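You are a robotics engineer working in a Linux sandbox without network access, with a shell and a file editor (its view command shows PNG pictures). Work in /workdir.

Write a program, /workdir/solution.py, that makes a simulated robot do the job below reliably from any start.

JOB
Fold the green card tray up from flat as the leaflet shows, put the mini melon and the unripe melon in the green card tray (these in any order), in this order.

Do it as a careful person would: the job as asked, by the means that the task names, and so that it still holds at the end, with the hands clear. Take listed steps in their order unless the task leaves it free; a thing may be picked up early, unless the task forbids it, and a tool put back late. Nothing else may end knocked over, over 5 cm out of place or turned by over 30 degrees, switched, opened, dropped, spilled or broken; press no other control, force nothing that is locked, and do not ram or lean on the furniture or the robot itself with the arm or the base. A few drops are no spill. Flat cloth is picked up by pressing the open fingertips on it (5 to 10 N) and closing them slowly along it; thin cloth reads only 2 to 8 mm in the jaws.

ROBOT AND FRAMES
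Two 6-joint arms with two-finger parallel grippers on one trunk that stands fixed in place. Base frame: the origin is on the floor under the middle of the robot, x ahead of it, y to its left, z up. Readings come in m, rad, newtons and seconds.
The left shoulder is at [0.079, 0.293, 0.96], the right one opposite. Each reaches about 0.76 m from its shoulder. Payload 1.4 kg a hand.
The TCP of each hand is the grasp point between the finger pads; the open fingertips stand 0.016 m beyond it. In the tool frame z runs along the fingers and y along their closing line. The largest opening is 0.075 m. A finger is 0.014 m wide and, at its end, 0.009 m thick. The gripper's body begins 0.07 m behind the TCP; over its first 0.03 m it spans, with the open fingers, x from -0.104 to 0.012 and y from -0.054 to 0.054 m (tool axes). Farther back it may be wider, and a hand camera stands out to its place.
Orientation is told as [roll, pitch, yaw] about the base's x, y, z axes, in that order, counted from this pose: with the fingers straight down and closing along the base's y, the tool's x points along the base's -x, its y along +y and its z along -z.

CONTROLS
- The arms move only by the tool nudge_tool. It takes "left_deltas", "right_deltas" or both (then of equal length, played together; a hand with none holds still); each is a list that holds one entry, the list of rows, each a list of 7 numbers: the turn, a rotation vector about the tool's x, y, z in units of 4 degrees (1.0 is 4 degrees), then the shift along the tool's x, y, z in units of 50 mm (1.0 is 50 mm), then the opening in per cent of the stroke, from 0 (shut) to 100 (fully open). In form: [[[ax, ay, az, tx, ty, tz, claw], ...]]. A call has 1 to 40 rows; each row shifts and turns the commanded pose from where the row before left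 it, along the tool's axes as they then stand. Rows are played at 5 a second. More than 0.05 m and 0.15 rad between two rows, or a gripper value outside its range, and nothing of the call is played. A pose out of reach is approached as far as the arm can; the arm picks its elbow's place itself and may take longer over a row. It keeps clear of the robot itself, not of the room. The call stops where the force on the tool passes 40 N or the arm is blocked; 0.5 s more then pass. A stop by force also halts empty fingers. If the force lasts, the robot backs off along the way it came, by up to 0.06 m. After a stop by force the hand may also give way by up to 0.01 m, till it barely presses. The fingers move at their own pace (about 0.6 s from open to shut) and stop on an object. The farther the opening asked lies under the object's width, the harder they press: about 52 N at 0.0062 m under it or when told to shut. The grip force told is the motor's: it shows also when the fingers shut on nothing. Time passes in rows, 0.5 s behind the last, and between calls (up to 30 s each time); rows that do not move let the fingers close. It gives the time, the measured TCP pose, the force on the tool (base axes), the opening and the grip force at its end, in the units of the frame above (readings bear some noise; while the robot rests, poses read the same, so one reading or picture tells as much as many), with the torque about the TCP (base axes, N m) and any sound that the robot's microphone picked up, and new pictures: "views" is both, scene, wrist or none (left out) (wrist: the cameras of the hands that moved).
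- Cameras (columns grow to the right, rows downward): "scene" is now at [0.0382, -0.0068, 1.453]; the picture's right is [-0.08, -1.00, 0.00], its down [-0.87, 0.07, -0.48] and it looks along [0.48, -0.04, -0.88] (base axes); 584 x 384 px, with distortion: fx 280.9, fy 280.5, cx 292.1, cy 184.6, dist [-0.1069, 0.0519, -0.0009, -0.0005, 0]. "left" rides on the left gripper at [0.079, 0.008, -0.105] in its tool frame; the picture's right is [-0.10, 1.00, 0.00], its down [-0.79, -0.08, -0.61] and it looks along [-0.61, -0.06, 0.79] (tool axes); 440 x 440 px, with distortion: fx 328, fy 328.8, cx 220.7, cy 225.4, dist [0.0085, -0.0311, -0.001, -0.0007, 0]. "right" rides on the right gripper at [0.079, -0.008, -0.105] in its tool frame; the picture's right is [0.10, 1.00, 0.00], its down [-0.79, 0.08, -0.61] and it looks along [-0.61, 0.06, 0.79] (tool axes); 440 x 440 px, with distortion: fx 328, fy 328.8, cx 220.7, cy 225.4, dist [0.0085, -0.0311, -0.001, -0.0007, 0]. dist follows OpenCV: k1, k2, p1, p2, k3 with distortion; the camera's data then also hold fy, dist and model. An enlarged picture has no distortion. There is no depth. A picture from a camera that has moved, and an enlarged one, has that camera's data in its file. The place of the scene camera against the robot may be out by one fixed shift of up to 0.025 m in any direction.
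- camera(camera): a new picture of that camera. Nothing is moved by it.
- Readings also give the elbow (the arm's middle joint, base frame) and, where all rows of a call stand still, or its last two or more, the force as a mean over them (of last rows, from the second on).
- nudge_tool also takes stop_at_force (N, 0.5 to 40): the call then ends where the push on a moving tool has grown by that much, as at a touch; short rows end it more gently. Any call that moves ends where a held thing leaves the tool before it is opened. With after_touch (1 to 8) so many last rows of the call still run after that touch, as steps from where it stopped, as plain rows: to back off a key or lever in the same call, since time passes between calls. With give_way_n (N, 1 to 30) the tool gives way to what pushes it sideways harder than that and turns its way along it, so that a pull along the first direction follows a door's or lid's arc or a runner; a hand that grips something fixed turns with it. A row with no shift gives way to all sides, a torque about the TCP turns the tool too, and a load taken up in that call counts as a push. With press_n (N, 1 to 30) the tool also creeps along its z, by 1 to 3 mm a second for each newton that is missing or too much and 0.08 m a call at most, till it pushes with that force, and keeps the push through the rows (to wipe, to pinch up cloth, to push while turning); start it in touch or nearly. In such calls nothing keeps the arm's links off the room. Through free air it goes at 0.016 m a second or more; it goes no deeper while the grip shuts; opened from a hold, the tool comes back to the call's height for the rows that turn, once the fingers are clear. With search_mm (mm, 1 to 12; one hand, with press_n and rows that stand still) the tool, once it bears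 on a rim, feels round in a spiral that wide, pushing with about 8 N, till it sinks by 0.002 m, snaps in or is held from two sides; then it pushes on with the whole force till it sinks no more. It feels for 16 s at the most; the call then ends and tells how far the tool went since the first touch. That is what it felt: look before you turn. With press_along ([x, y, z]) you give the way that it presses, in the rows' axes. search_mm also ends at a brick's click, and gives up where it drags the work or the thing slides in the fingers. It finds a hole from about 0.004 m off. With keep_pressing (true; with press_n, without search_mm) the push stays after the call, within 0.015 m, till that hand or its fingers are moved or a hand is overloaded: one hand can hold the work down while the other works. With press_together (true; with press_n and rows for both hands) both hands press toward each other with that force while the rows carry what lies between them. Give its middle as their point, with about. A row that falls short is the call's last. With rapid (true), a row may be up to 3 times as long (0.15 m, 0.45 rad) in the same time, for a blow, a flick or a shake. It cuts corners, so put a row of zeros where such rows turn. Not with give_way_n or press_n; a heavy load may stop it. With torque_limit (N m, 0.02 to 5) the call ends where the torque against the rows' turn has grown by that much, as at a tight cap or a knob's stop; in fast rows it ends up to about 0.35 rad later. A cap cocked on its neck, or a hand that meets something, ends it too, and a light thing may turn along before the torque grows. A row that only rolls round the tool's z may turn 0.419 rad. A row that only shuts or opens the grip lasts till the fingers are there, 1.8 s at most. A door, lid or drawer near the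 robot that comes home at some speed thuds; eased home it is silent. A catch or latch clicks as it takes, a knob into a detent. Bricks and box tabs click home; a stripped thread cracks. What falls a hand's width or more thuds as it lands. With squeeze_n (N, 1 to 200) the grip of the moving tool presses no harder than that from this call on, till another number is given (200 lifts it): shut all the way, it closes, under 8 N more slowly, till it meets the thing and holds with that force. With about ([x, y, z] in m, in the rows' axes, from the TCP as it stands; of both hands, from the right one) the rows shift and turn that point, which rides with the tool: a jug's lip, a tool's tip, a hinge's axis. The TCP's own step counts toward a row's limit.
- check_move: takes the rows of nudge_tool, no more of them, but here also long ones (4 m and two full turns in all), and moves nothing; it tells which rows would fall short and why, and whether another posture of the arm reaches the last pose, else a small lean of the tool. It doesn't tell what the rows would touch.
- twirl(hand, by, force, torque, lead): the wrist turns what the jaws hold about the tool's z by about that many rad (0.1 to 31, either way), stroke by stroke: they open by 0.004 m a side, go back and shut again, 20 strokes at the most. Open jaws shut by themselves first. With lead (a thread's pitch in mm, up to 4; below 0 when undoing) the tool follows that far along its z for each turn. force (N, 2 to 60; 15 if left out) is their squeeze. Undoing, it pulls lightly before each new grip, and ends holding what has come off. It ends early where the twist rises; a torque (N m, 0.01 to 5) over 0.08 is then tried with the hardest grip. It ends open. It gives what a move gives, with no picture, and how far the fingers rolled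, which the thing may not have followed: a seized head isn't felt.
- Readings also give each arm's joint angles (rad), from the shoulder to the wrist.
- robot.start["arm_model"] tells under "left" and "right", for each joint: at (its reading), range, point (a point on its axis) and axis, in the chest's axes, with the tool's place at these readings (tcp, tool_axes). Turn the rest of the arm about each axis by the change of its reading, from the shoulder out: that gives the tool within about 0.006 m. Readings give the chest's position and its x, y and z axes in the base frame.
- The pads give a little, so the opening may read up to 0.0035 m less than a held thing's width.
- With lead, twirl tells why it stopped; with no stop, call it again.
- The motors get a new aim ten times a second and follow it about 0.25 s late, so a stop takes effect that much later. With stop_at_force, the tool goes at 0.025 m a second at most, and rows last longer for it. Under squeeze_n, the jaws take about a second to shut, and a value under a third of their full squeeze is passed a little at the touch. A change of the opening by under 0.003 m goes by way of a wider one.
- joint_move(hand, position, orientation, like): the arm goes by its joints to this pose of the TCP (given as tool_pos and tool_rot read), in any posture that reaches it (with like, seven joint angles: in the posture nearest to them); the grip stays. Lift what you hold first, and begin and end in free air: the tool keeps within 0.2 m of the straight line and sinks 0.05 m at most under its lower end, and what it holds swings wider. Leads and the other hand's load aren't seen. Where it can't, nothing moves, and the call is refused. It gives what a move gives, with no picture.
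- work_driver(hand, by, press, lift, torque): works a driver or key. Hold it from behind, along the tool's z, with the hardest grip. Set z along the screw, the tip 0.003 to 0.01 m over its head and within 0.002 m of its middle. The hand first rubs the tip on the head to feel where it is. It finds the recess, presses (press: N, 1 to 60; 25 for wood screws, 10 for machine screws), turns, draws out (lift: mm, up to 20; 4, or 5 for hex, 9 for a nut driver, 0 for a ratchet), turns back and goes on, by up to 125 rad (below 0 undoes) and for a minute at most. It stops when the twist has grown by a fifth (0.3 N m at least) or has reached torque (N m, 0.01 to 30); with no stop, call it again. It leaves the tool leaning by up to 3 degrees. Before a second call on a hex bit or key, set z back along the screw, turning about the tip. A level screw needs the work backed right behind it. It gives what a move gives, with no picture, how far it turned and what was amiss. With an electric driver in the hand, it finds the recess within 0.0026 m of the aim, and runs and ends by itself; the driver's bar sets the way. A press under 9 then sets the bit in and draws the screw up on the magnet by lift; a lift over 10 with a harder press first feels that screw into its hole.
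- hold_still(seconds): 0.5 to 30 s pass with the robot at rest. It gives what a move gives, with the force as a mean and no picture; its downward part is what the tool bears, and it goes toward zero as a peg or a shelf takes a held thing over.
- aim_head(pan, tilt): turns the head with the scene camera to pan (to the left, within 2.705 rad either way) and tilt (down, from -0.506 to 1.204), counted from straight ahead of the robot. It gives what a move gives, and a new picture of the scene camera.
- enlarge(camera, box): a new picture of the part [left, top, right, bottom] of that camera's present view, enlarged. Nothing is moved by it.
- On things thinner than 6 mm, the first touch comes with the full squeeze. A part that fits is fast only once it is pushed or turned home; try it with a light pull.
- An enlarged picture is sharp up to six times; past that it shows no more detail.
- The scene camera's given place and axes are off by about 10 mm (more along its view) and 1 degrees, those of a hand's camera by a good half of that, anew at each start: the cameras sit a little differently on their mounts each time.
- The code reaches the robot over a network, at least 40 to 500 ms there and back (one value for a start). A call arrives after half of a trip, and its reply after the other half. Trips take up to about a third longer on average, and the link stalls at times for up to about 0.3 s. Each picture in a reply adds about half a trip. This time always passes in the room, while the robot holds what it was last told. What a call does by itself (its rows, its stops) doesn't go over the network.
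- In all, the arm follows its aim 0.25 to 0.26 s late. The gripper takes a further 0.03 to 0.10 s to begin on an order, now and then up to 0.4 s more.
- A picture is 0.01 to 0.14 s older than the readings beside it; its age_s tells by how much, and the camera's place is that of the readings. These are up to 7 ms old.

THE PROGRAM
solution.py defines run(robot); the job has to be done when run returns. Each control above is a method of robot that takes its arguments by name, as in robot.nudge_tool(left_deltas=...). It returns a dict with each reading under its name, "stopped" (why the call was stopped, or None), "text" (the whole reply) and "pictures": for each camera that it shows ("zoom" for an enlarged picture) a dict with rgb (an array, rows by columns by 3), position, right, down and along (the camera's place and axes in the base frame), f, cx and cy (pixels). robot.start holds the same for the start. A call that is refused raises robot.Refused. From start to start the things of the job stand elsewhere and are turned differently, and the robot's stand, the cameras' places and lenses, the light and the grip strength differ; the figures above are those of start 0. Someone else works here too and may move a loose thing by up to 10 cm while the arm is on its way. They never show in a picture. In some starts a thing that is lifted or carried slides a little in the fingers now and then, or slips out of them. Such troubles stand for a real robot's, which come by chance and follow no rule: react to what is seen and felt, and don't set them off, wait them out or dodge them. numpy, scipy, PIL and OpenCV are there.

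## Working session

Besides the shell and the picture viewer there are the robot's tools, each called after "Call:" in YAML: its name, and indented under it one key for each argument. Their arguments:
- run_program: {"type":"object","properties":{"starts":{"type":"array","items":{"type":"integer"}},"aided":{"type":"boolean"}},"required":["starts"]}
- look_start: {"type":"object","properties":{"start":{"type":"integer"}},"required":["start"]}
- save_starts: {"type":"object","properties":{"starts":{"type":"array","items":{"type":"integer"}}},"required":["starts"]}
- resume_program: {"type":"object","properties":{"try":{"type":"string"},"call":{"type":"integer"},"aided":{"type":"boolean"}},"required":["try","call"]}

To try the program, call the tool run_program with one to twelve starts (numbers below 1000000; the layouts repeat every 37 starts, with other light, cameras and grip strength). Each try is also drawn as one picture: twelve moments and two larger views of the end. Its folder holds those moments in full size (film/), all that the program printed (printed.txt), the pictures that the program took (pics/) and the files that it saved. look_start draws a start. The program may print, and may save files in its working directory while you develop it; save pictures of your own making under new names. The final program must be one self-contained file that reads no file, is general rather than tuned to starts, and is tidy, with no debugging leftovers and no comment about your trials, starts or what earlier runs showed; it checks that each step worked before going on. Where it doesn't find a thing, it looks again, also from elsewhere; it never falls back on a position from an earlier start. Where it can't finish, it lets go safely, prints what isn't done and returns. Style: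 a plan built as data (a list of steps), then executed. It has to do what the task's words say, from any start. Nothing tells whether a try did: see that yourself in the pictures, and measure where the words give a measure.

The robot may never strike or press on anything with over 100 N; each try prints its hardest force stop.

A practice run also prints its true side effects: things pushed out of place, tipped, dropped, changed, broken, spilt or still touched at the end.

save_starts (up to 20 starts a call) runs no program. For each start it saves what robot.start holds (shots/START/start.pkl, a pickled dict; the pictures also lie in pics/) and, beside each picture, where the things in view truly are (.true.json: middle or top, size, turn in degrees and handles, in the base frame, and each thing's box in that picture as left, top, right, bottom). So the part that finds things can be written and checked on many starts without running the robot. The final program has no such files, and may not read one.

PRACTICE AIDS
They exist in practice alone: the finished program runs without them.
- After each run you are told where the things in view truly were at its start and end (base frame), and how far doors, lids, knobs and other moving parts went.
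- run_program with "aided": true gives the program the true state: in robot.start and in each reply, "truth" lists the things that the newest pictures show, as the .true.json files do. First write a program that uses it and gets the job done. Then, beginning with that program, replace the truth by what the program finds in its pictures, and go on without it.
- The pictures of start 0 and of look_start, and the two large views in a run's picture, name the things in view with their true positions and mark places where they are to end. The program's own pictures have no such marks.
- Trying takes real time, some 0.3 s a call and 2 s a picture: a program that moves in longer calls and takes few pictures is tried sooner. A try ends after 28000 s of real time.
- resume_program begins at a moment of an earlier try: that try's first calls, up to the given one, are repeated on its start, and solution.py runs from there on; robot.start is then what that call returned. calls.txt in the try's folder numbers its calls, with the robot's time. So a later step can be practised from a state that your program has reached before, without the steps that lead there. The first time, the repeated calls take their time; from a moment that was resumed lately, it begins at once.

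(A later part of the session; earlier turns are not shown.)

```bash
cd /workdir; cat src/g_run.py; cat dev.py
```

```text
# ------------------------------------------------------------------ the plan

@dataclass(eq=False)
class Step:
    """One step: its action, the test that it is done, and for a fold its stroke, its hold and the angles it should leave.

    A step that is not needed only tidies up for the next, and is passed over when its tries are spent.
    """
    name: str
    action: Callable
    done: Callable
    stroke: Callable = None
    hold: Callable = None
    result: dict = field(default_factory=dict)
    also_moves: tuple = ()
    swings: bool = False
    hold_force: float = 18
    end: int = 0
    melon: str = ""
    tries: int = 4
    needed: bool = True

    def creases(self):
        return (*self.result, *self.also_moves)

    def after(self, tray):
        return swung(tray) if self.swings else tray.folded({crease: np.radians(angle) for crease, angle in self.result.items()})


WALL_NAMES, END_NAMES = {-1: "near", 1: "far"}, {-1: "left", 1: "right"}


def wall_steps(side, inland):
    wall, name = ("wall", side), f"the {WALL_NAMES[side]} long wall"
    lift = Step(f"lift {name}", Job.lift_edge, lambda job: job.tray.degrees(*wall) > (8 if wall in job.pried else 36), lambda tray: edge_lift(tray, wall, inland),
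                lambda tray, trays: wall_hold(tray, side, trays), {wall: 18}, hold_force=24, tries=6)
    fold = Step(f"fold {name}", Job.fold_wall, lambda job: job.tray.degrees(*wall) > 72, lambda tray: wall_fold(tray, side),
                lambda tray, trays: fold_hold(tray, side, trays), {wall: 86, ("ear", -1, side): -12, ("ear", 1, side): -12}, hold_force=24)
    return lift, [fold, replace(fold, name=f"crease {name} again", done=lambda job: job.tray.degrees(*wall) > 81, tries=2, needed=False)]


def end_steps(end, inland):
    """The steps that turn an end's ears in, and those that close the end over them."""
    outer, inner, name = ("outer", end), ("inner", end), f"the {END_NAMES[end]} end"
    walls, ears = [("wall", side) for side in SIDES], [("ear", end, side) for side in SIDES]

    def hold(tray, trays):
        return end_hold(tray, end, trays)

    def rolled(job):
        return job.tray.closed(end)

    def lifted(job):
        start, rising, *_ = job.tray.panels()[inner]
        return rolled(job) or (start + INNER * rising)[2] > TABLE + (0.01 if outer in job.pried else 0.035)

    def ear_steps(side):
        ear, wall, ear_name = ("ear", end, side), ("wall", side), f"the {WALL_NAMES[side]} ear of {name}"
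        turn_in = Step(f"turn in {ear_name}", Job.turn_ear, lambda job: rolled(job) or job.tray.degrees(*ear) > 70,
                       lambda tray: ear_turn(tray, end, side), hold, {ear: 87}, (wall,))
        return (turn_in,
                replace(turn_in, name=f"square {ear_name}", done=lambda job: rolled(job) or job.tray.degrees(*ear) > 81, tries=2, needed=False),
                Step(f"straighten the {WALL_NAMES[side]} long wall", Job.nudge, lambda job: rolled(job) or job.tray.degrees(*wall) > 84,
                     lambda tray: wall_nudge(tray, side), hold, {wall: 86}, tries=2, needed=False))

    turn_in, square, straighten = zip(*map(ear_steps, SIDES))
    roll = Step(f"roll the inner wall of {name} over", Job.roll_flap, rolled, lambda tray: flap_roll(tray, end), hold,
                {outer: 90, inner: 180}, hold_force=15, end=end)
    return [turn_in[0], square[0], turn_in[1], square[1]], [
        *turn_in, *square, *straighten,
        Step(f"lift the flap of {name}", Job.lift_edge, lifted, lambda tray: edge_lift(tray, outer, inland), hold, {outer: 6, inner: 6}, hold_force=22, tries=6),
        Step(f"raise the outer wall of {name}", Job.raise_flap, lambda job: job.tray.degrees(*outer) > 24, lambda tray: flap_raise(tray, end),
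             hold, {outer: 50, inner: 10}, (*walls, *ears)),
        roll, replace(roll, name=f"seat the tabs of {name}", done=lambda job: job.clicks[end] >= 2, tries=2, needed=False)]


def melon_steps(name):
    return [Step(f"roll the {name} nearer", Job.roll_melon, lambda job: job.way_to_roll(name) is None, melon=name, needed=False),
            Step(f"pick up the {name}", Job.pick_melon, lambda job: job.in_tray(name) or job.carries(name), melon=name, tries=6),
            Step(f"lay the {name} in the tray", Job.lay_melon, lambda job: job.in_tray(name), melon=name, tries=6)]


def make_plan(job):
    """The stages in the leaflet's order. Within a stage, the first step that is not done is the next."""
    (lift_near, fold_near), (lift_far, fold_far) = (wall_steps(side, job.inland) for side in SIDES)
    (left_ears, close_left), (right_ears, close_right) = (end_steps(end, job.inland) for end in SIDES)
    nearest_first = sorted(MELONS, key=lambda name: job.from_melon_arm(job.melons[name].centre) if name in job.melons else np.inf)
    swing = Step("turn the blank aslant", Job.swing, lambda job: abs(np.degrees(job.tray.yaw) + 90) > 20 or lift_near.done(job),
                 blank_swing, pin_hold, also_moves=(("wall", 1),), swings=True, hold_force=7, tries=3, needed=False)
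    return [("raise the long walls", [lift_far, swing, lift_near, *fold_near, *fold_far]),
            ("turn the ears in", [replace(step, tries=2, needed=False) for step in left_ears] + right_ears),
            ("close the right end", close_right),
            ("close the left end", close_left),
            ("bring the tray within reach", [Step("slide the tray nearer", Job.bring_tray, lambda job: job.from_melon_arm(job.tray.at(0, 0)) < LAY_REACH, tries=2, needed=False)]),
            ("put the melons in the tray", [step for name in nearest_first for step in melon_steps(name)])]


def do_stage(job, steps, later):
    """Works through a stage, and backs off, looks and tries again where a step goes wrong. At its end the tray is looked over."""
    tries, spurned = Counter(), defaultdict(list)

    def pending(steps):
        return [step for step in steps if not step.done(job) and (step.needed or tries[step] < step.tries)]

    while pending(steps):
        step, *ahead = pending(steps) + pending(later) * bool(job.handles())
        if tries[step] >= step.tries:
            raise StepFailed(f"could not {step.name}")
        tries[step] += 1
        job.tried, job.spurned = [], spurned[step]
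        try:
            if step.stroke:
                job.make_room([step, *(fold for fold in ahead if fold.stroke and (fold.needed or fold.swings))])
            job.begin(step)
            step.action(job, step)
            if step.stroke and not pending(steps):
                job.inspect()
        except Moved as trouble:
            job.note(f"MOVED {trouble}", "left")
            tries[step] -= 0.75
        except StepFailed as trouble:
            print(f"Trouble in trying to {step.name}: {trouble}")
            spurned[step] += job.tried
            job.back_off()
            with suppress(StepFailed):
                job.look(ARMS, list(dict.fromkeys([*step.creases(), *job.tray.loose_creases()])))


def run(robot):
    job, plan = JOB(robot), [("the whole job", [])]
    try:
        job.survey()
        plan = make_plan(job)
        while plan:
            do_stage(job, plan[0][1], [step for _, steps in plan[1:] for step in steps])
            plan.pop(0)
    except StepFailed as trouble:
        print(f"Stopped: {trouble}. Not done: {'; '.join(title for title, _ in plan)}.")
    job.back_off()
import pickle, time
np.set_printoptions(precision=3, suppress=True, linewidth=170)
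_print = print
def print(*a):
    if __name__ == 'mock': return _print(*a)
    with open('trace.txt', 'a') as f: _print(*a, file=f)
def truth_of(reply): return {t['name'].replace('green card tray ', ''): t for t in reply.get('truth', [])}
def tray_from_truth(T, old=None):
    if 'green card tray' in T:
        t = T['green card tray']; y = np.radians(t['yaw'])
        if old is not None: y = old.yaw + (y - old.yaw + np.pi/2) % np.pi - np.pi/2
        else: y = y if np.sin(y) < 0 else y - np.pi
        tray = Tray(t['centre'][0], t['centre'][1], y)
    else: tray = Tray(old.x, old.y, old.yaw)
    if old is not None: tray.angles = dict(old.angles)
    tops = {}
    for n, t in T.items():
        if 'pivot' not in t: continue
        u, v, _ = tray.local(np.array(t['pivot'])); e, s, a = int(np.sign(u)), int(np.sign(v)), np.radians(t['now'])
        if 'ear' in n: tray.angles['ear', e, s] = a
        elif 'outer' in n: tray.angles['outer', e] = a
        elif 'top' in n or 'inner' in n: tops.setdefault(e, []).append(a)
        else: tray.angles['wall', s] = a
        if 'top' in n: TOPS[e] = f'(t{t["now"]:.0f})'
    for e, a in tops.items(): tray.angles['inner', e] = 2*np.mean(a)
    return tray
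def leaflet_from_truth(t):
    y = np.radians(t['yaw']); back = heading(y + np.pi/2); c = np.array([*t['centre'][:2], TABLE])
    if back @ c < 0: back = -back
    return Leaflet(c - back*0.0965, back)
def fmt(tray):
    A = {k: int(round(np.degrees(a))) for k, a in tray.angles.items()}
    return (f"({tray.x:.3f},{tray.y:.3f},{np.degrees(tray.yaw):.0f}) W{A['wall',-1]},{A['wall',1]} " +
            ' '.join(f"[{e:+d} E{A['ear',e,-1]},{A['ear',e,1]} O{A['outer',e]} I{A['inner',e]}{TOPS.get(e,'')}]" for e in SIDES if any(abs(a) > 1 for k, a in A.items() if k[0] != 'wall' and k[1] == e)))
TOPS = {}
CALLS = [0]; PICS = [0]; TRUE = {'tray': None, 'things': {}}; OVERRIDE = False
def keep(*item):
    if __name__ != 'mock':
        with open(f'log{CALLS[0]//250:02}.pkl', 'ab') as f: pickle.dump(item, f)
_call = Rig.call
def call(self, control, **k):
    CALLS[0] += 1
    t0 = self.reply['clock']; r = _call(self, control, **k)
    rows = max([len(v[0]) for n, v in k.items() if n.endswith('_deltas')], default=0)
    if rows and not r['stopped'] and r['clock'] - t0 < rows*.2 + .45: print(f"   SHORT call {CALLS[0]} {r['clock']-t0:.1f}s for {rows} rows")
    picture = None
    if control in ('camera', 'enlarge'):
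        PICS[0] += 1; picture = dict(next(iter(r['pictures'].values())) if control == 'x' else r['pictures']['zoom' if control == 'enlarge' else k['camera']])
        picture['rgb'] = cv2.imencode('.png', picture['rgb'])[1].tobytes()
        if T := truth_of(r):
            TRUE['things'].update(T)
            if TRUE['tray'] or 'green card tray' in T: TRUE['tray'] = tray_from_truth(T, TRUE['tray'])
    keep('call', CALLS[0], control, k, {n: v for n, v in r.items() if n not in ('pictures', 'arm_model', 'text') and (picture or n != 'truth')}, picture)
    if r['heard']: print('   HEARD', r['heard'])
    if r['stopped']: print(f'   STOP #{CALLS[0]}', r['stopped'][:90])
    return r
Rig.call = call
def off(a, b):
    d = np.degrees(a.numbers() - b.numbers()); names = ['W-', 'W+', 'E--', 'E-+', 'E+-', 'E++', 'O-', 'O+', 'I-', 'I+']
    return f"{a.distance_to(b)*1e3:.0f}mm " + ' '.join(f'{n}{x:+.0f}' for n, x in zip(names, d[3:]) if abs(x) > (8 if n[0] == 'I' else 3.5))
class DevEyes(Eyes):
    def scene(self, around=None):
        self.taken.append(Eyes.scene(self, around)); return self.taken[-1]
    def hand(self, arm):
        self.taken.append(Eyes.hand(self, arm)); return self.taken[-1]
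    def calibrate(self, arms, hands):
        seen = Eyes.calibrate(self, arms, hands); true = TRUE['tray']
        if seen: print('survey', fmt(seen.tray), f'share {seen.share:.2f}', true and off(seen.tray, true), 'scene', (seen.views[0].error*1e3).round(), 'mounts', {a[0]: (m*1e3).round().tolist() for a, m in self.mounts.items()})
        keep('calibrate', CALLS[0], self.scene_error)
        return seen
    def sight(self, tray, arms, creases, search):
        self.taken = []; first = CALLS[0] + 1; before = [self.hand_error(a) for a in arms]
        seen = Eyes.sight(self, tray, arms, creases, search); true = TRUE['tray']
        keep('sight', first, CALLS[0], tray.numbers(), arms, creases, search, self.scene_error, self.mounts, seen.tray.numbers(), [v.error for v in seen.views], seen.share, true and true.numbers())
        self.remark = f"s{seen.share:.2f}{'W' * (len(self.taken) > len(arms) + 1)} d{((seen.views[1].error[:3] - before[0])*1e3).round()}"
        if true: self.remark += ' off ' + off(seen.tray, true)
        return seen
class DevJob(Job):
    def __init__(self, robot):
        Job.__init__(self, robot); self.eyes = DevEyes(self.rig); self.eyes.taken = []
        keep('start', {**{k: v for k, v in robot.start.items() if k != 'pictures'}}, self.eyes.casts)
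        if T := truth_of(robot.start): TRUE['things'].update(T); TRUE['tray'] = tray_from_truth(T) if 'green card tray' in T else None
    def survey(self):
        Job.survey(self); T = TRUE['things']
        print('leaflet', self.leaflet.foot[:2], round(np.degrees(np.arctan2(*self.leaflet.back[1::-1]))), 'leaflet' in T and (leaflet_from_truth(T['leaflet']).foot - self.leaflet.foot)[:2])
    def note_melons(self, views):
        seen = Job.note_melons(self, views); T = TRUE['things']; keep('melons', CALLS[0], len(views), {n: (self.melons[n].centre, self.melons[n].yaw) for n in seen})
        print('   melons', *(f"{n[0]} {self.melons[n].centre}" + (f" off {((self.melons[n].centre - T[n]['centre'])*1e3).round()} {(np.degrees(self.melons[n].yaw) - T[n]['yaw'] + 90) % 180 - 90:.0f}" if n in T else '') for n in sorted(seen)))
        return seen
    def begin(self, step): print(f"== #{CALLS[0]} {self.rig.reply['clock']:.0f}s {step.name}")
    def look(self, arms, creases=(), search=False):
        try: return Job.look(self, arms, creases, search)
        finally: print(f"   {'SEE' if creases or search else 'aim'} {arms[0][0]}", fmt(self.tray) if creases or search else '', getattr(self.eyes, 'remark', ''))
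    def drag(self, goal):
        print(f'== #{CALLS[0]} drag to', fmt(goal)[:19]); Job.drag(self, goal)
    def look_closely(self, name, *a):
        d = Job.look_closely(self, name, *a); T = TRUE['things']; m = self.melons[name]
        print('   close', (d*1e3).round(), name in T and f"off {((m.centre - T[name]['centre'])*1e3).round()} {(np.degrees(m.yaw) - T[name]['yaw'] + 90) % 180 - 90:.0f}")
        return d
    def note(self, tag, arm):
        rig, tray = self.rig, self.tray
        f = np.array(rig.reply[arm + '_wrist_force']); p = rig.pose(arm)
        s = f"   {tag} {arm[0]} {(tray.local(p.tip)*1e3).round()} F{np.array([f@tray.way(1,0), f@tray.way(0,1), f[2]]).round()} w{p.opening*1e3:.1f}"
        if TRUE['tray'] and __name__ != 'mock' and tag.split()[0] in ('pushed', 'pinched', 'lifted', 'pressed'): rig.call('camera', camera=arm); s += ' ' + (fmt(TRUE['tray']) if tag[:3] not in ('pin', 'pre') else ' '.join(f"O{TRUE['tray'].degrees('outer', e):.1f} I{TRUE['tray'].degrees('inner', e):.1f}{TOPS.get(e)}" for e in [int(np.sign(tray.local(p.tip)[0]))]))
        print(s)
    def get_set(self, step):
        p = Job.get_set(self, step); T = self.tray; R = p.R
        print(f"   hold {(T.local(self.rig.pose(self.holder).tip)[:2]*1e3).round()} posture {p.arm[0]} at {(T.local(p.path[0].point + p.shift)*1e3).round()} z({R[:,2]@T.way(1,0):.2f},{R[:,2]@T.way(0,1):.2f}) x{np.degrees(np.arctan2(R[:,0]@T.way(0,1),R[:,0]@T.way(1,0))):.0f}")
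        return p
    def plan_at(self, name, makers, arms, like=None):
        p = Job.plan_at(self, name, makers, arms, like); m = self.melons[name]
        if p:
            d = (m.centre - self.eyes.hand_error(p.arm) - p.path[0].point)[:2]
            print(f"   {makers[0].func.__name__[6:]} {p.arm[0]} {getattr(p.path[-1], 'offset', [0]*3)[2]*1e3:.0f}/{length(d)*1e3:.0f} tilt {np.degrees(np.arccos(-p.R[2,2])):.0f} slope {np.degrees(np.arcsin(abs(p.R[2,1]))):.0f} cam {p.R[2,0]:.1f} skew {np.degrees(np.arcsin(abs(p.R[:,1]@heading(m.yaw)))):.0f}")
        return p
JOB = DevJob
```

```bash
cd /workdir; sed -n 1,330p src/f_steps.py
```

```text
# ------------------------------------------------------------------ doing the steps

DRAG_FORCE, FOLD_FORCES, RIM_FORCE = 10, (16, 24), 18
LIGHT_SQUEEZE, MELON_SQUEEZE, FULL_SQUEEZE = 14, 22, 200
TAB_SQUEEZES = [(FULL_SQUEEZE, 14, 14), (24, 12, 16), (FULL_SQUEEZE, 8, 14), (FULL_SQUEEZE, 16, 12), (34, 10, 16)]  # a pinch, then two slides
GRASP_DEPTHS = [(0, 0), (0.005, 0), (0.01, 0), (0.004, 0.008), (0.008, 0.008), (0.004, 0.015), (0.008, 0.015), (0.008, 0.022)]
CREASE_SECONDS, LOOKOUT, LAY_REACH, HOPELESS = 8, 0.15, 0.535, 7
ALL_WAYS = unit(np.array([way for way in product((-1, 0, 1), (-1, 0, 1), (0, 1)) if any(way)]))
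PARKED = {arm: np.array([swing, -0.05, 1.45, 1.4, np.pi / 2, 0.0]) for arm, swing in zip(ARMS, (-0.4, 0.05))}


class Moved(StepFailed):
    """A thing is no longer where the stroke was planned for."""


def parked(arm, swing=None):
    """A pose high up and out of the way. The right arm stays in front of its shoulder: the table may end at a wall there."""
    return chain(arm, PARKED[arm] if swing is None else np.array([swing, *PARKED[arm][1:]]), FULL_OPENING)[0]


class Job:
    """What is known of the table, and the actions of which the steps are made."""

    def __init__(self, robot):
        self.rig = Rig(robot)
        self.eyes = Eyes(self.rig)
        self.tray, self.leaflet, self.rest, self.table, self.melons = None, None, None, None, {}
        self.holder, self.hold_force, self.held = None, 0, None
        self.clicks, self.pried = Counter(), set()  # by end; the creases at whose edge a lift has been tried
        self.tried, self.spurned = [], []  # the tool's axes in this try at a step, and in the tries that went wrong

    def obstacles(self, *but):
        things = self.leaflet, self.rest, *self.melons.values()
        return [thing for thing in things if thing and not any(thing is other for other in but)]

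    # ---- looking

    def sweep(self, arm, swings=(0.05, 0.4, 0.75)):
        """A hand's views of the table from high above it, and its poses for them."""
        views, poses = [], []
        for swing in swings:
            self.travel(arm, parked(arm, swing))
            views.append(self.eyes.hand(arm))
            poses.append(self.rig.pose(arm))
        self.travel(arm, parked(arm))
        return views, poses

    def park(self, arms=ARMS):
        for arm in sorted(arms, key=lambda arm: -self.rig.pose(arm).tip[2]):
            if length(self.rig.pose(arm).p - parked(arm).p) > 0.02 and not self.holds(arm):
                self.travel(arm, parked(arm))

    def survey(self):
        """Finds the tray, the table, the leaflet, the melons and their rest."""
        for arm in ARMS:
            self.rise(arm, 0.12)
        self.park()
        for swings in ((0.05, 0.4, 0.75), (0.2, 0.55, 0.9)):
            arms, hands = zip(*((arm, view) for arm in ARMS for view in self.eyes.learn_mount(arm, *self.sweep(arm, swings))))
            if seen := self.eyes.calibrate(arms, hands):
                break
        else:
            raise StepFailed("the flat tray is not seen")
        views = [self.eyes.scene(), *seen.views[1:]]
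        self.tray, self.leaflet, self.table = seen.tray, find_leaflet(views), find_table(views, seen.tray)
        if len(self.note_melons(views)) == 2:
            self.rest = Rest.under(*self.melons.values())

    def inland(self, point):
        """How far a point lies within the part of the table that is known to be there."""
        return cv2.pointPolygonTest(self.table, numbers(point[:2]), True)

    def note_melons(self, views):
        """Notes each melon as the surest of these views shows it, and tells which were seen."""
        sights = sorted(((share / (0.005 + view.doubt[3] * length(melon.centre - view.position)), name, melon) for view in views
                         for name, (melon, share) in find_melons(view).items()), key=lambda sight: sight[0])
        seen = {name: melon for _, name, melon in sights}
        self.melons.update(seen)
        return set(seen)

    def find_melon(self, name):
        """Looks for a melon with the arms out of the way: by the scene camera, then by each hand."""
        self.melons.pop(name, None)
        self.park()
        if name not in self.note_melons([self.eyes.scene()]) and not any(name in self.note_melons(self.sweep(arm)[0]) for arm in ARMS):
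            raise StepFailed(f"the {name} is not seen")

    def inspect(self):
        """Looks the tray over with both hands off it."""
        self.let_go()
        self.park()
        self.look(ARMS, self.tray.loose_creases())

    def look(self, arms, creases=(), search=False):
        """Brings the tray up to date; gives how far these hands truly are from where they read."""
        seen = self.eyes.sight(self.tray, arms, creases, search)
        if seen.share < 0.4:
            raise StepFailed("the tray is not seen clearly")
        self.tray = seen.tray
        return [view.error[:3] for view in seen.views[1:]]

    def lookout(self, arm, pose):
        """The pose above this one from which the hand's camera sees the most, as far as the other arm leaves room."""
        way = raised(arm, joints_for(arm, pose), TABLE + LOOKOUT)
        clear = [*(self.room_at(arm, np.array(way), FULL_OPENING)[2:] > 0.012), False]
        return chain(arm, way[min(1 + clear.index(False), len(way) - 1)], FULL_OPENING)[0]

    def line_up(self, posture, stroke_of):
        """Looks at the tray from above a stroke, and fits the posture to where the hand sees it."""
        arm, planned = posture.arm, self.tray
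        lookout = self.lookout(arm, posture.pose(0))
        if self.held:
            self.travel(arm, lookout.opened(0.0), 0.13)
        else:
            self.travel(arm, lookout)
        error, = self.look([arm])
        if self.tray.distance_to(planned) > 0.02 or np.abs(self.tray.numbers() - planned.numbers())[3:].max() > 0.25:
            raise Moved("the tray is not as it was")
        if not self.held:
            self.rig.move(arm, [lookout.opened(float(posture.pose(0).opening))] * 2)
        return replace(posture, shift=posture.shift - error, path=stroke_of(self.tray).path)

    def look_back(self, arm, creases=(), search=False):
        """Looks at the tray from above the place where a hand has just worked."""
        self.travel(arm, self.lookout(arm, self.rig.pose(arm)).opened(self.rig.told[arm].opening))
        self.look([arm], creases, search)

    # ---- getting about

    def room_at(self, arm, q, opening):
        """An arm's least gap, at each of these joint angles, to the other arm and the things that stand about."""
        balls = arm_balls(arm, q, opening)
        return np.minimum(gap_between(balls, self.rig.balls(OTHER[arm])) - 0.022, room_in_scene(balls, self.obstacles()))

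    def room_over_tray(self, arm, q, opening):
        return self.tray.room_for(arm_balls(arm, q, opening)).min(-1) - 0.01 if self.tray else np.ones(q.shape[:-1])

    def way_out(self, arm, q, opening):
        """Joint angles on the way from a tight spot into free air, each step the one that gains the most room."""
        way, best = [q], -np.inf
        while len(way) < 14:
            options = joints_for(arm, chain(arm, way[-1])[0].shifted(0.015 * ALL_WAYS))
            options = np.vstack([options, way[-1] + 0.04 * np.eye(6)[:3], way[-1] - 0.04 * np.eye(6)[:3]])
            options = options[joint_room(options) >= min(joint_room(q), 0.03)]
            merit = sum(-np.exp(-room(arm, options, opening) / 0.01) for room in (self.room_at, self.room_over_tray))
            if not len(options) or merit.max() <= best or best > -0.003:
                break
            way.append(options[merit.argmax()])
            best = merit.max()
        return way

    def travel(self, arm, goal, least_height=0.0):
        """Brings a hand through free air to a pose, by the first of several ways that keeps clear of everything."""
        rig = self.rig
        rig.resettle(arm)
        start, best, most = rig.told[arm], None, -np.inf
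        opening = max(rig.pose(arm).opening, goal.opening)
        ends = rig.joints(arm), joints_for(arm, goal)
        if joint_room(ends[1]) < -0.02:
            raise StepFailed(f"a pose is out of the {arm} arm's reach")
        enough = min(0.015, *self.room_at(arm, np.array(ends), opening) - 0.002)
        for tight, share, height in product((False, True), (0, 0.5, 1), (least_height, 0.16, 0.23, 0.3)):
            if not share and height == least_height:
                exits = [self.way_out(arm, q, opening) if tight else [q] for q in ends]
            out, back = (way[:-1] + raised(arm, way[-1], TABLE + height) for way in exits)
            middle = (out[-1] + back[-1]) / 2
            across = [out[-1], *([middle + share * (PARKED[arm] - middle)] if share else []), back[-1]]
            way = joint_way([*out[:-1], *across, *back[-2::-1]])
            room = min(self.room_at(arm, way, opening).min(), self.room_over_tray(arm, joint_way(across), opening).min())
            if room > most:
                best, most = way, room
            if room >= enough:
                break
        if most < min(enough, 0.002):
            self.note(f"NOWAY {most:.3f} {enough:.3f} {self.room_at(arm, np.array(ends), opening)} {np.round(ends, 2).tolist()} {rig.joints(OTHER[arm]).round(2)}", arm)
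            raise StepFailed(f"the {arm} arm has no clear way")
        openings = np.linspace(start.opening, goal.opening, len(best))
        rig.move(arm, [chain(arm, q, opening)[0] for q, opening in zip(best[1:-1], openings[1:])] + [goal])
        if rig.astray(arm) and length(rig.pose(arm).p - goal.p) < 0.04:
            rig.resettle(arm)
            rig.move(arm, [goal])
        if not rig.arrives(arm, goal, 0.015):
            raise StepFailed(f"the {arm} hand did not get where it was sent")

    def descend(self, arm, goal):
        """From a lookout, straight down to a pose."""
        way = raised(arm, joints_for(arm, goal), self.rig.told[arm].tip[2] - 0.03)
        if joint_room(way[0]) < -0.02:
            raise StepFailed(f"a pose is out of the {arm} arm's reach")
        self.rig.move(arm, [chain(arm, q, goal.opening)[0] for q in way[::-1]])
        if not self.rig.arrives(arm, goal, 0.012):
            raise StepFailed(f"the {arm} hand did not get down to its place")

    def rise(self, arm, by):
        """Straight up, as far as the other arm leaves room."""
        pose, opening = self.rig.pose(arm), self.rig.told[arm].opening
        way = np.array(raised(arm, self.rig.joints(arm), pose.tip[2] + by))
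        gaps = gap_between(arm_balls(arm, way, opening), self.rig.balls(OTHER[arm]))
        count = [*(gaps[1:] > min(gaps[0], ARM_GAP - 0.01)), False].index(False)
        self.rig.move(arm, [chain(arm, q, opening)[0] for q in way[1:count + 1]], step=0.02)

    def make_way(self, arm, poses, gap=0.1):
        """Takes the other arm off if it is near one of these poses of a hand, or the way up from them."""
        other = OTHER[arm]
        way = np.array([q for pose in poses for q in raised(arm, joints_for(arm, pose), TABLE + LOOKOUT)])
        if gap_between(arm_balls(arm, way, FULL_OPENING), self.rig.balls(other)).min() < gap:
            self.park([other])

    def let_go(self):
        if arm := self.holder:
            self.make_way(arm, [self.rig.pose(arm)], 0.07)
            self.holder = None
            self.rise(arm, 0.09)

    def back_off(self):
        """After trouble: frees both hands, the upper one first, and takes them out of the way, but for one with a melon."""
        rig, self.holder = self.rig, None
        arms = sorted(ARMS, key=lambda arm: -rig.pose(arm).tip[2])
        for arm in arms:
            pose = rig.pose(arm)
            rig.told[arm] = pose.opened(0.0 if self.holds(arm) else min(pose.opening + 0.015 * (pose.opening > 0.001), FULL_OPENING))
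            rig.unsure.add(arm)
            with suppress(StepFailed):
                rig.move(arm, [rig.told[arm]] * 2)
                self.rise(arm, TABLE + 0.12 - pose.tip[2])
        for arm in arms * 2:
            with suppress(StepFailed):
                self.park([arm])

    # ---- a place at which the arms can work

    def effort(self, steps, tray, limit=np.inf):
        """The cost of doing the steps in turn, beginning with this tray, the first counting most; it gives up above the limit."""
        total = 0.0
        for number, step in enumerate(steps):
            stroke = step.stroke(tray)
            rising = tray.folded({crease: max(tray.angles[crease], np.radians(50)) for crease in step.result if crease[0] == "wall"})
            barred = catches(rising) or step.swings and not self.may_stand(step.after(tray), tray)
            cost = HOPELESS if barred else min(plan_hold(step.hold(tray, stroke.trays), stroke, self.obstacles())[0], HOPELESS)
            total += cost ** 2 / (1 + number)
            if total > limit:
                break
            tray = tray if barred and step.swings else step.after(tray)
        return total

    def may_stand(self, goal, start=None):
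        """Whether the middle of the floor lies where there is surely table, and the card keeps clear of all things on its way there."""
        if any(self.inland(goal.at(end * 0.1, side * 0.03)) < 0 for end, side in product(SIDES, SIDES)) or catches(goal):
            return False
        rim = self.tray.local(MODEL.place(MODEL.frames(self.tray), slice(None, None, 5))[0])
        places = [(start or self.tray).toward(goal, share) for share in np.linspace(0, 1, 6)]
        rims = np.pad([place.at(0, 0) + rim @ turn(UP * place.yaw).T for place in places], ((0, 0), (0, 0), (0, 1)))
        rooms = (thing.room_for(rims).min(1) for thing in self.obstacles())
        return all(room.min() >= min(room[0], 0.022) - 0.003 for room in rooms)

    def handles(self):
        return [side for side in SIDES if self.tray.degrees("wall", side) > 70]

    def places_around(self, spins=(0,), fineness=1):
        grid = np.arange(-0.18, 0.19, 0.03) / fineness
        return [self.tray.shifted((x, y), np.radians(spin) / fineness) for x, y, spin in product(grid, grid, spins)]

    def better_place(self, steps):
        """If the arms cannot do the first of these steps well where the tray is, a better place for all of them.
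        If they cannot do it at all, and no place is found, the search is made finer."""
        tray, goal = self.tray, None
        if (first := self.effort(steps[:1], tray)) < 2.7 ** 2:
            return None
        least = self.effort(steps, tray) - 3
        handy = PLACE_FOR_ENDS if len(self.handles()) == 2 else PLACE_FOR_WALLS
        for fineness in (1, 2.5):
            places = sorted(self.places_around(range(-70, 71, 10) if self.handles() else [0], fineness),
                            key=lambda place: place.distance_to(handy) + 0.5 * place.distance_to(tray))
            better = (place for place in islice(filter(self.may_stand, places), 120) if self.effort(steps[:1], place) < first - 1)
            for place in islice(better, 20):
                toll = 20 * place.distance_to(tray)
                if (effort := self.effort(steps, place, least - toll) + toll) < least:
                    least, goal = effort, place
            if goal or first < HOPELESS ** 2:
                break
        return goal

    def make_room(self, steps):
        if goal := self.better_place(steps):
            for tolerance in (0, 0.02, 0.03, 0.04):
                if self.tray.distance_to(goal) > tolerance:
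                    self.drag(goal)

    def drag(self, goal):
        """Slides the tray to a place, or as far toward it as one arm can; a flat one only without turning."""
        rig, handles = self.rig, self.handles()
        goal = goal if handles else replace(goal, yaw=self.tray.yaw)
        if self.tray.distance_to(goal) < 0.015:
            return
        self.let_go()
        for share in (1, 0.6, 0.3):
            near = self.tray.toward(goal, share)
            makers = [partial(wall_carry, goal=near, side=side) for side in handles] or [partial(floor_drag, goal=near)]
            (_, posture), maker = min(((plan_alone([(arm, maker(self.tray)) for arm in ARMS], self.obstacles()), maker) for maker in makers),
                                      key=lambda option: option[0][0])
            if posture:
                break
        else:
            raise StepFailed("no arm can slide the tray")
        self.make_way(posture.arm, posture.ends())
        arm, posture = posture.arm, self.line_up(posture, maker)
        poses = [posture.pose(index) for index in range(len(posture.path))]
        if handles:
            self.descend(arm, poses[0])
            rig.move(arm, [poses[0].opened(0.0)] * 3, squeeze_n=LIGHT_SQUEEZE)
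            rig.move(arm, [pose.opened(0.0) for pose in poses], step=0.015)
            rig.move(arm, [poses[-1]] * 2, squeeze_n=FULL_SQUEEZE)
        else:
            self.descend(arm, poses[0].shifted(UP * 0.016))
            rig.move(arm, [poses[0].shifted(-UP * 0.002)], step=0.009)
            rig.play(arm, [pose.shifted(-UP * 0.002) for pose in [poses[0]] * 4 + poses], step=0.012,
                     press_n=DRAG_FORCE, press_along=numbers(-posture.R[2]))
            rig.unsure.add(arm)
        self.rise(arm, 0.04)
        self.tray = near
        self.look_back(arm, search=True)

    # ---- folding

    def beside_holder(self, stroke):
        """The cost of the free arm's best posture for a stroke, and that posture."""
        if not (postures := Postures(OTHER[self.holder], stroke, self.obstacles())):
            return np.inf, None
        cost, _, index = postures.best_beside(self.rig.pose(self.holder).tip[None], self.rig.balls(self.holder)[None], [0], ARM_GAP - 0.007)
        return cost, None if index is None else postures[index]
```

```bash
cd /workdir; sed -n 331,625p src/f_steps.py
```

```text
    def cost_to_stay(self, holding, stroke):
        """The cost of a stroke if the holding hand stays as it is."""
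        cramped = max(holding.margin - holding.room_for(self.rig.balls(self.holder)), 0)
        return self.beside_holder(stroke)[0] + holding.toll(self.rig.pose(self.holder).R) + 100 * cramped

    def get_set(self, step):
        """Sees that one hand holds the tray down for a step, and lines the other up above its stroke."""
        rig, stroke = self.rig, step.stroke(self.tray).unlike(self.spurned)
        holding = step.hold(self.tray, stroke.trays).unlike(self.spurned)
        cost, hold = plan_hold(holding, stroke, self.obstacles())
        if not self.holder or step.swings or not self.cost_to_stay(holding, stroke) < cost + 0.6:
            self.let_go()
            if hold is None:
                raise StepFailed("the arms cannot reach that part of the tray")
            self.tried = [hold.R]
            self.make_way(hold.arm, hold.ends())
            pose = replace(self.line_up(hold, lambda tray: step.hold(tray, [])), shift=hold.shift).pose(0)
            self.descend(hold.arm, pose.shifted(UP * 0.016))
            rig.move(hold.arm, [pose.shifted(-UP * 0.002)], step=0.009)
            self.holder, self.hold_force = hold.arm, 0
        if step.hold_force != self.hold_force:
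            rig.bear_down(self.holder, step.hold_force)
            self.hold_force = step.hold_force
        _, posture = self.beside_holder(step.stroke(self.tray).unlike(self.spurned))
        if posture is None:
            raise StepFailed("the free arm finds no posture for its stroke")
        self.tried = [posture.R]
        return self.line_up(posture, step.stroke)

    def set_before(self, posture):
        """Sets the fingertips a little before the start of a stroke. One that starts near the table is fitted
        to its felt height; gives that posture, and whether the table was felt."""
        first = posture.path[0]
        start = posture.pose(0).shifted(-first.lead * 0.014)
        if first.point[2] > TABLE + 0.005:
            self.descend(posture.arm, start)
            return posture, False
        self.descend(posture.arm, start.shifted(UP * 0.016))
        start = start.shifted(UP * (TABLE - first.point[2]))
        height = self.rig.touch_down(posture.arm, start, 0.009)
        return posture.shifted(UP * (height - start.p[2] if height else 0)), bool(height)

    def push_through(self, step, spare=0, **options):
        """Runs a step's stroke, but for so many waypoints at its end."""
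        posture, _ = self.set_before(self.get_set(step))
        arm, first, start = posture.arm, posture.path[0], posture.pose(0)
        run_up = [pushing(arm, start.shifted(first.lead * 0.014 * (t - 1)), first.force * t) for t in (0.33, 0.67)]
        self.tray = step.after(self.tray)
        self.rig.move(arm, run_up + posture.aims()[:len(posture.path) - spare], **options)
        self.note("pushed", arm)
        return posture

    def withdraw(self, step, arm, way):
        """Takes the hand off the card, and looks what has become of it."""
        self.rig.move(arm, way, step=0.015)
        self.look_back(arm, step.creases(), step.swings)
        if not step.done(self):
            self.pried.difference_update(step.result)

    def lift_edge(self, step):
        """Where no table is felt the fingertips go lower; if its edge then was in their way, the tray is slid from it."""
        posture, on_table = self.set_before(self.get_set(step))
        posture = posture if on_table else posture.shifted(-UP * 0.006)
        rig, arm, lead, start = self.rig, posture.arm, posture.path[0].lead, posture.pose(0)
        rig.move(arm, [pushing(arm, start.shifted(-lead * before), lead * push - UP * down)
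                       for before, push, down in [(0.009, 1, 2), (0.004, 3, 2), (0, 5, 3), (0, 8, 3), (0, 10, 3), (0, 10, 1)]])
        beyond = lead @ (rig.pose(arm).tip - start.tip)
        self.note(f"at edge {beyond * 1e3:.0f} dz {posture.shift[2] * 1e3:.0f} {on_table}", arm)
        if beyond < 0.02:
            self.tray = step.after(self.tray)
            rig.move(arm, posture.shifted(lead * max(beyond - 0.002, 0)).aims())
            self.note("lifted", arm)
        here = Pose(rig.pose(arm).p, posture.R)
        self.pried.update(step.result)
        self.withdraw(step, arm, [here.shifted(UP * 0.004), here.shifted(UP * 0.012 - lead * 0.036)])
        if not on_table and not step.done(self):
            places = (self.tray.shifted(lead * by) for by in (0.035, -0.03))
            if goal := next(filter(self.may_stand, places), None):
                self.drag(goal)

    def swing(self, step):
        if not self.may_stand(step.after(self.tray)):
            raise StepFailed("there is no room to turn the blank")
        posture = self.push_through(step)
        self.withdraw(step, posture.arm, [posture.pose(-1).shifted(UP * up - posture.path[-1].lead * 0.02) for up in (0.003, 0.03)])

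    def fold_wall(self, step):
        """The wall is taken on until its ears bear on the flaps, and held there so that the crease takes a set.
        What the hand trails by past upright is made up; a wall that has stood before is pressed harder."""
        force, last = FOLD_FORCES[int(max(self.tray.degrees(*crease) for crease in step.result) > 60)], -SPARE_WAYPOINTS - 1
        posture = self.push_through(step, SPARE_WAYPOINTS + 5)
        rig, arm, out = self.rig, posture.arm, -posture.path[0].lead
        posture = posture.shifted(-out * np.clip((rig.pose(arm).tip - posture.pose(last - 5).tip) @ out - 0.002, 0, 0.012))
        rig.move(arm, posture.aims()[last - 4:last + 1])
        while last < -1 and rig.load(arm) < force:
            last += 1
            rig.move(arm, [posture.aims()[last]])
        self.note(f"pushed {last}", arm)
        rig.wait(CREASE_SECONDS)
        self.withdraw(step, arm, [posture.pose(last).shifted(UP * up + out * off) for up, off in ((0.015, 0.012), (0.035, 0.035), (0.06, 0.05))])

    def turn_ear(self, step):
        posture = self.push_through(step)
        self.rig.wait(CREASE_SECONDS)
        inward = posture.path[-1].lead
        self.withdraw(step, posture.arm, [posture.pose(index) for index in range(len(posture.path) - 1, -1, -2) if posture.path[index].lead @ inward > 0])

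    def nudge(self, step):
        posture = self.push_through(step)
        self.withdraw(step, posture.arm, [posture.pose(0).shifted(-posture.path[0].lead * 0.012)])

    def raise_flap(self, step):
        posture = self.push_through(step)
        self.rig.wait(CREASE_SECONDS)
        out = -posture.path[0].lead
        self.withdraw(step, posture.arm, [posture.pose(-1).shifted(UP * up + out * off) for up, off in ((0.01, 0.04), (0.035, 0.06))])

    def roll_flap(self, step):
        """Rolls the inner wall down. Then the holding hand lets go, so that the tray can settle between the jaws."""
        rig, out = self.rig, self.tray.way(step.end, 0)
        afresh = self.tray.degrees("inner", step.end) < ROLLED_BEFORE
        posture = self.push_through(step, squeeze_n=FULL_SQUEEZE if afresh else LIGHT_SQUEEZE)
        arm, last, holder, self.holder = posture.arm, posture.pose(-1), self.holder, None
        rig.play(holder, [rig.told[holder].shifted(UP * 0.02)], step=0.007)
        self.seat_tabs(step.end, arm, last.shifted(out * (last.opening - 0.008) / 2).opened(0.0))
        home, here = self.clicks[step.end] > 0, rig.pose(arm).p
        clear = Pose(here, last.R, 0.035) if home else Pose(here + out * 0.008, last.R, FULL_OPENING)
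        rig.move(arm, [clear] * 4, squeeze_n=FULL_SQUEEZE)
        rig.move(arm, [clear.shifted(UP * 0.07)], step=0.015)
        self.look_back(arm, () if home else step.creases())
        if self.tray.closed(step.end):
            self.press_rim(step.end, arm, Pose(np.array([*here[:2], last.p[2] + TABLE + OUTER + CARD - last.tip[2] + posture.shift[2]]), last.R))

    def seat_tabs(self, end, arm, shut):
        """A hard pinch lifts the tabs over the floor and brings them above their slots; a light one, slid down, draws
        them in. The slots are narrow, so this is tried with several squeezes, till the tabs click."""
        rig, before, inward = self.rig, self.rig.clicks - self.clicks[end], self.tray.way(-end, 0)
        for attempt, (pinch, *slides) in enumerate(TAB_SQUEEZES):
            if attempt:
                rig.play(arm, [Pose(rig.pose(arm).p, shut.R, 0.018)] * 3 + [shut.opened(0.018)])
            raised_a_little = shut.shifted(UP * 0.003)
            rig.play(arm, [raised_a_little.shifted(inward * 0.004 * (not attempt))] * 2 + [raised_a_little] * 3, squeeze_n=pinch)
            self.note("pinched", arm)
            for squeeze, depth in zip(slides, (0.008, 0.012)):
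                rig.play(arm, [rig.told[arm]] * 3 + [shut.shifted(-UP * depth)] * 3, step=0.003, squeeze_n=squeeze)
                self.note("pressed", arm)
                self.clicks[end] = rig.clicks - before
                if self.clicks[end] >= 2:
                    return

    def press_rim(self, end, arm, rim):
        """Presses on the top of an end wall, to drive its tabs all the way down."""
        rig, before, above = self.rig, self.rig.clicks, rim.shifted(UP * 0.024)
        rig.move(arm, [rig.told[arm].opened(0.0)] * 3)
        self.descend(arm, above)
        rig.play(arm, [rim, *[pushing(arm, rim, -UP * RIM_FORCE)] * 4], step=0.006)
        self.note("pressed rim", arm)
        rig.move(arm, [above], step=0.012)
        self.rise(arm, 0.05)
        self.clicks[end] += rig.clicks - before

    # ---- the melons

    def holds(self, arm):
        """Whether a hand has a melon in its jaws."""
        if self.held and self.rig.pose(self.held.arm).opening < 0.035:
            self.held = None
        return bool(self.held) and self.held.arm == arm

    def carries(self, name):
        return any(map(self.holds, ARMS)) and self.held.name == name

    def in_tray(self, name):
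        return name in self.melons and (np.abs(self.tray.local(self.melons[name].centre)) < [HALF_LENGTH - 0.02, HALF_WIDTH - 0.012, 0.055]).all()

    def from_melon_arm(self, point):
        """How far a point is from the shoulder that is nearest to the melons."""
        spot = self.rest.at(0, 0) if self.rest else point
        return length((point - min(ARM_BASE.values(), key=lambda base: length(base - spot)))[:2])

    def bring_tray(self, _):
        """Slides the folded tray to where the arm that takes the melons reaches all of its floor."""
        places = sorted(self.places_around(), key=lambda place: max(self.from_melon_arm(place.at(0, 0)), LAY_REACH - 0.025) + 0.3 * place.distance_to(self.tray))
        self.drag(next(filter(self.may_stand, places), self.tray))

    def way_to_roll(self, name):
        """The way in which a melon that is too far for a sure grip comes nearer by rolling, but not off its rest."""
        if not (melon := self.melons.get(name)) or self.in_tray(name):
            return None
        way = min((heading(melon.yaw + side * np.pi / 2) for side in SIDES), key=lambda way: melon.shifted(way * 0.06).beyond_reach())
        gain = melon.beyond_reach() - melon.shifted(way * 0.06).beyond_reach()
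        at_edge = self.rest and self.rest.bears(melon) and (self.rest.at(0, 0) - melon.centre) @ way < -0.028
        return None if at_edge or melon.beyond_reach() < -gain / 5 else way

    def look_closely(self, name, arm, within, retreat):
        """Looks at a melon with the hand's camera, and gives how far that shifts it; if it is not about where it was, the hand goes back."""
        planned = self.melons[name]
        seen = min((melon for melon, _ in find_melons(self.eyes.hand(arm)).values()), key=lambda melon: length(melon.centre - planned.centre), default=None)
        if not seen or length(seen.centre - planned.centre) > within:
            self.rig.move(arm, [retreat], step=0.015)
            raise Moved(f"the {name} is not where it was")
        self.melons[name] = seen
        return seen.centre - planned.centre

    def plan_at(self, name, makers, arms, like=None):
        """The best of some strokes at a melon, where the hand's readings would have it; best with the tool's axes like these."""
        def choice(arm, maker):
            stroke = maker(melon.shifted(-self.eyes.hand_error(arm)), arm).unlike(self.spurned)
            return arm, stroke if like is None else stroke.tolled(lambda R: 5 * squared_turn(R, like))

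        melon = self.melons[name]
        ground = Ground(melon.centre[2] - self.eyes.hand_error(arms[0])[2] - 0.031)
        return plan_alone([choice(arm, maker) for arm in arms for maker in makers], [ground, self.tray, *self.obstacles(melon, self.rest)])[1]

    def roll_melon(self, step):
        """Rolls a far melon a little nearer; the next rail of the rest stops it."""
        rig, name = self.rig, step.melon
        self.let_go()
        self.find_melon(name)
        if (way := self.way_to_roll(name)) is None:
            return
        makers = [partial(melon_roll, way=way, over=over) for over in (0.02, 0.014, 0.008, 0.002)]
        if not (posture := self.plan_at(name, makers, ARMS)):
            raise StepFailed(f"no hand can reach over the {name}")
        arm, lookout = posture.arm, posture.pose(0).shifted(UP * 0.015 - posture.R[:, 2] * 0.06).opened(FULL_OPENING)
        self.travel(arm, lookout)
        self.look_closely(name, arm, 0.05, lookout)
        posture = self.plan_at(name, makers, [arm], posture.R) or posture
        rig.move(arm, [lookout.opened(0.0)] * 3 + [posture.pose(0)], step=0.015)
        rig.move(arm, posture.aims(), step=0.005)
        self.note("rolled", arm)
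        rig.move(arm, [posture.pose(-1).shifted(UP * 0.03)], step=0.012)
        self.find_melon(name)

    def pick_melon(self, step):
        """Closes in on a melon in stages, looking at it anew at each."""
        rig, name = self.rig, step.melon
        self.let_go()
        self.find_melon(name)
        if self.in_tray(name):
            return
        makers = [partial(melon_grasp, short=short, back=back) for short, back in GRASP_DEPTHS]
        if not (posture := self.plan_at(name, makers, ARMS)):
            raise StepFailed(f"no hand can reach the {name}")
        arm, self.tried = posture.arm, [posture.R]
        self.travel(arm, posture.pose(0))
        for stage in (1, 2, 3):
            self.look_closely(name, arm, 0.06 / stage, posture.pose(0))
            posture = self.plan_at(name, makers, [arm], posture.R) or posture
            lag, free = rig.told[arm].p - rig.pose(arm).p, rig.load(arm)
            rig.move(arm, [posture.pose(index).shifted(lag) for index in (stage - 1, stage)], step=0.013 - 0.003 * stage)
            self.note(f"stage {stage} lag {(lag * 1e3).round()} now {((posture.pose(stage).p - rig.pose(arm).p) @ posture.R * 1e3).round()}", arm)
        if length(posture.pose(3).p - rig.pose(arm).p) > 0.011:
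            rig.move(arm, [posture.pose(1)], step=0.01)
            raise StepFailed(f"the fingers did not get round the {name}")
        if rig.load(arm) > free + 4:
            lag = lag + UP * 0.008
            rig.move(arm, [posture.pose(3).shifted(lag)])
        grip = posture.pose(-1).shifted(lag)
        rig.move(arm, [grip], step=0.002)
        rig.move(arm, [grip.opened(0.0)] * 5, squeeze_n=MELON_SQUEEZE)
        melon = self.melons.pop(name)
        axis, offset = heading(melon.yaw) @ posture.R, (melon.centre - self.eyes.hand_error(arm) - posture.pose(-1).p) @ posture.R
        self.held = Held(name, arm, rig.pose(arm).opening, offset * [1, 0, 1], np.arctan(axis[2] / axis[0]))
        self.note("gripped", arm)
        self.rise(arm, 0.05)
        self.note("risen", arm)
        if not self.holds(arm):
            raise StepFailed(f"the {name} is not in the jaws")

    def lay_melon(self, step):
        """Sets the held melon down on the tray's floor, and looks whether it lies there."""
        rig, held, arm = self.rig, self.held, self.held.arm
        others = [melon for name, melon in self.melons.items() if self.in_tray(name)]
        makers = [partial(melon_lay, held=held, spin=spin, others=others) for spin in np.arange(18) * np.pi / 9]
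        (_, posture), maker = min(((plan_alone([(arm, maker(self.tray))], self.obstacles()), maker) for maker in makers),
                                  key=lambda option: option[0][0])
        if posture is None:
            raise StepFailed("the hand cannot get into the tray")
        self.make_way(arm, posture.ends())
        posture = self.line_up(posture, maker)
        pose = posture.pose(-1)
        self.descend(arm, pose.shifted(UP * 0.03).opened(0.0))
        height = rig.touch_down(arm, pose.opened(0.0), 0.023)
        posture = posture.shifted(UP * ((height or rig.pose(arm).p[2]) - pose.p[2]))
        self.note(f"laid {posture.shift[2] * 1e3:.0f}", arm)
        pose = posture.pose(-1)
        rig.move(arm, [pose.opened(0.0)] + [pose.opened(held.width + more) for more in (0.004, 0.008, 0.014)], squeeze_n=FULL_SQUEEZE)
        self.held = None
        rig.move(arm, [posture.pose(0)], step=0.012)
        self.look_back(arm)
        self.find_melon(held.name)
```

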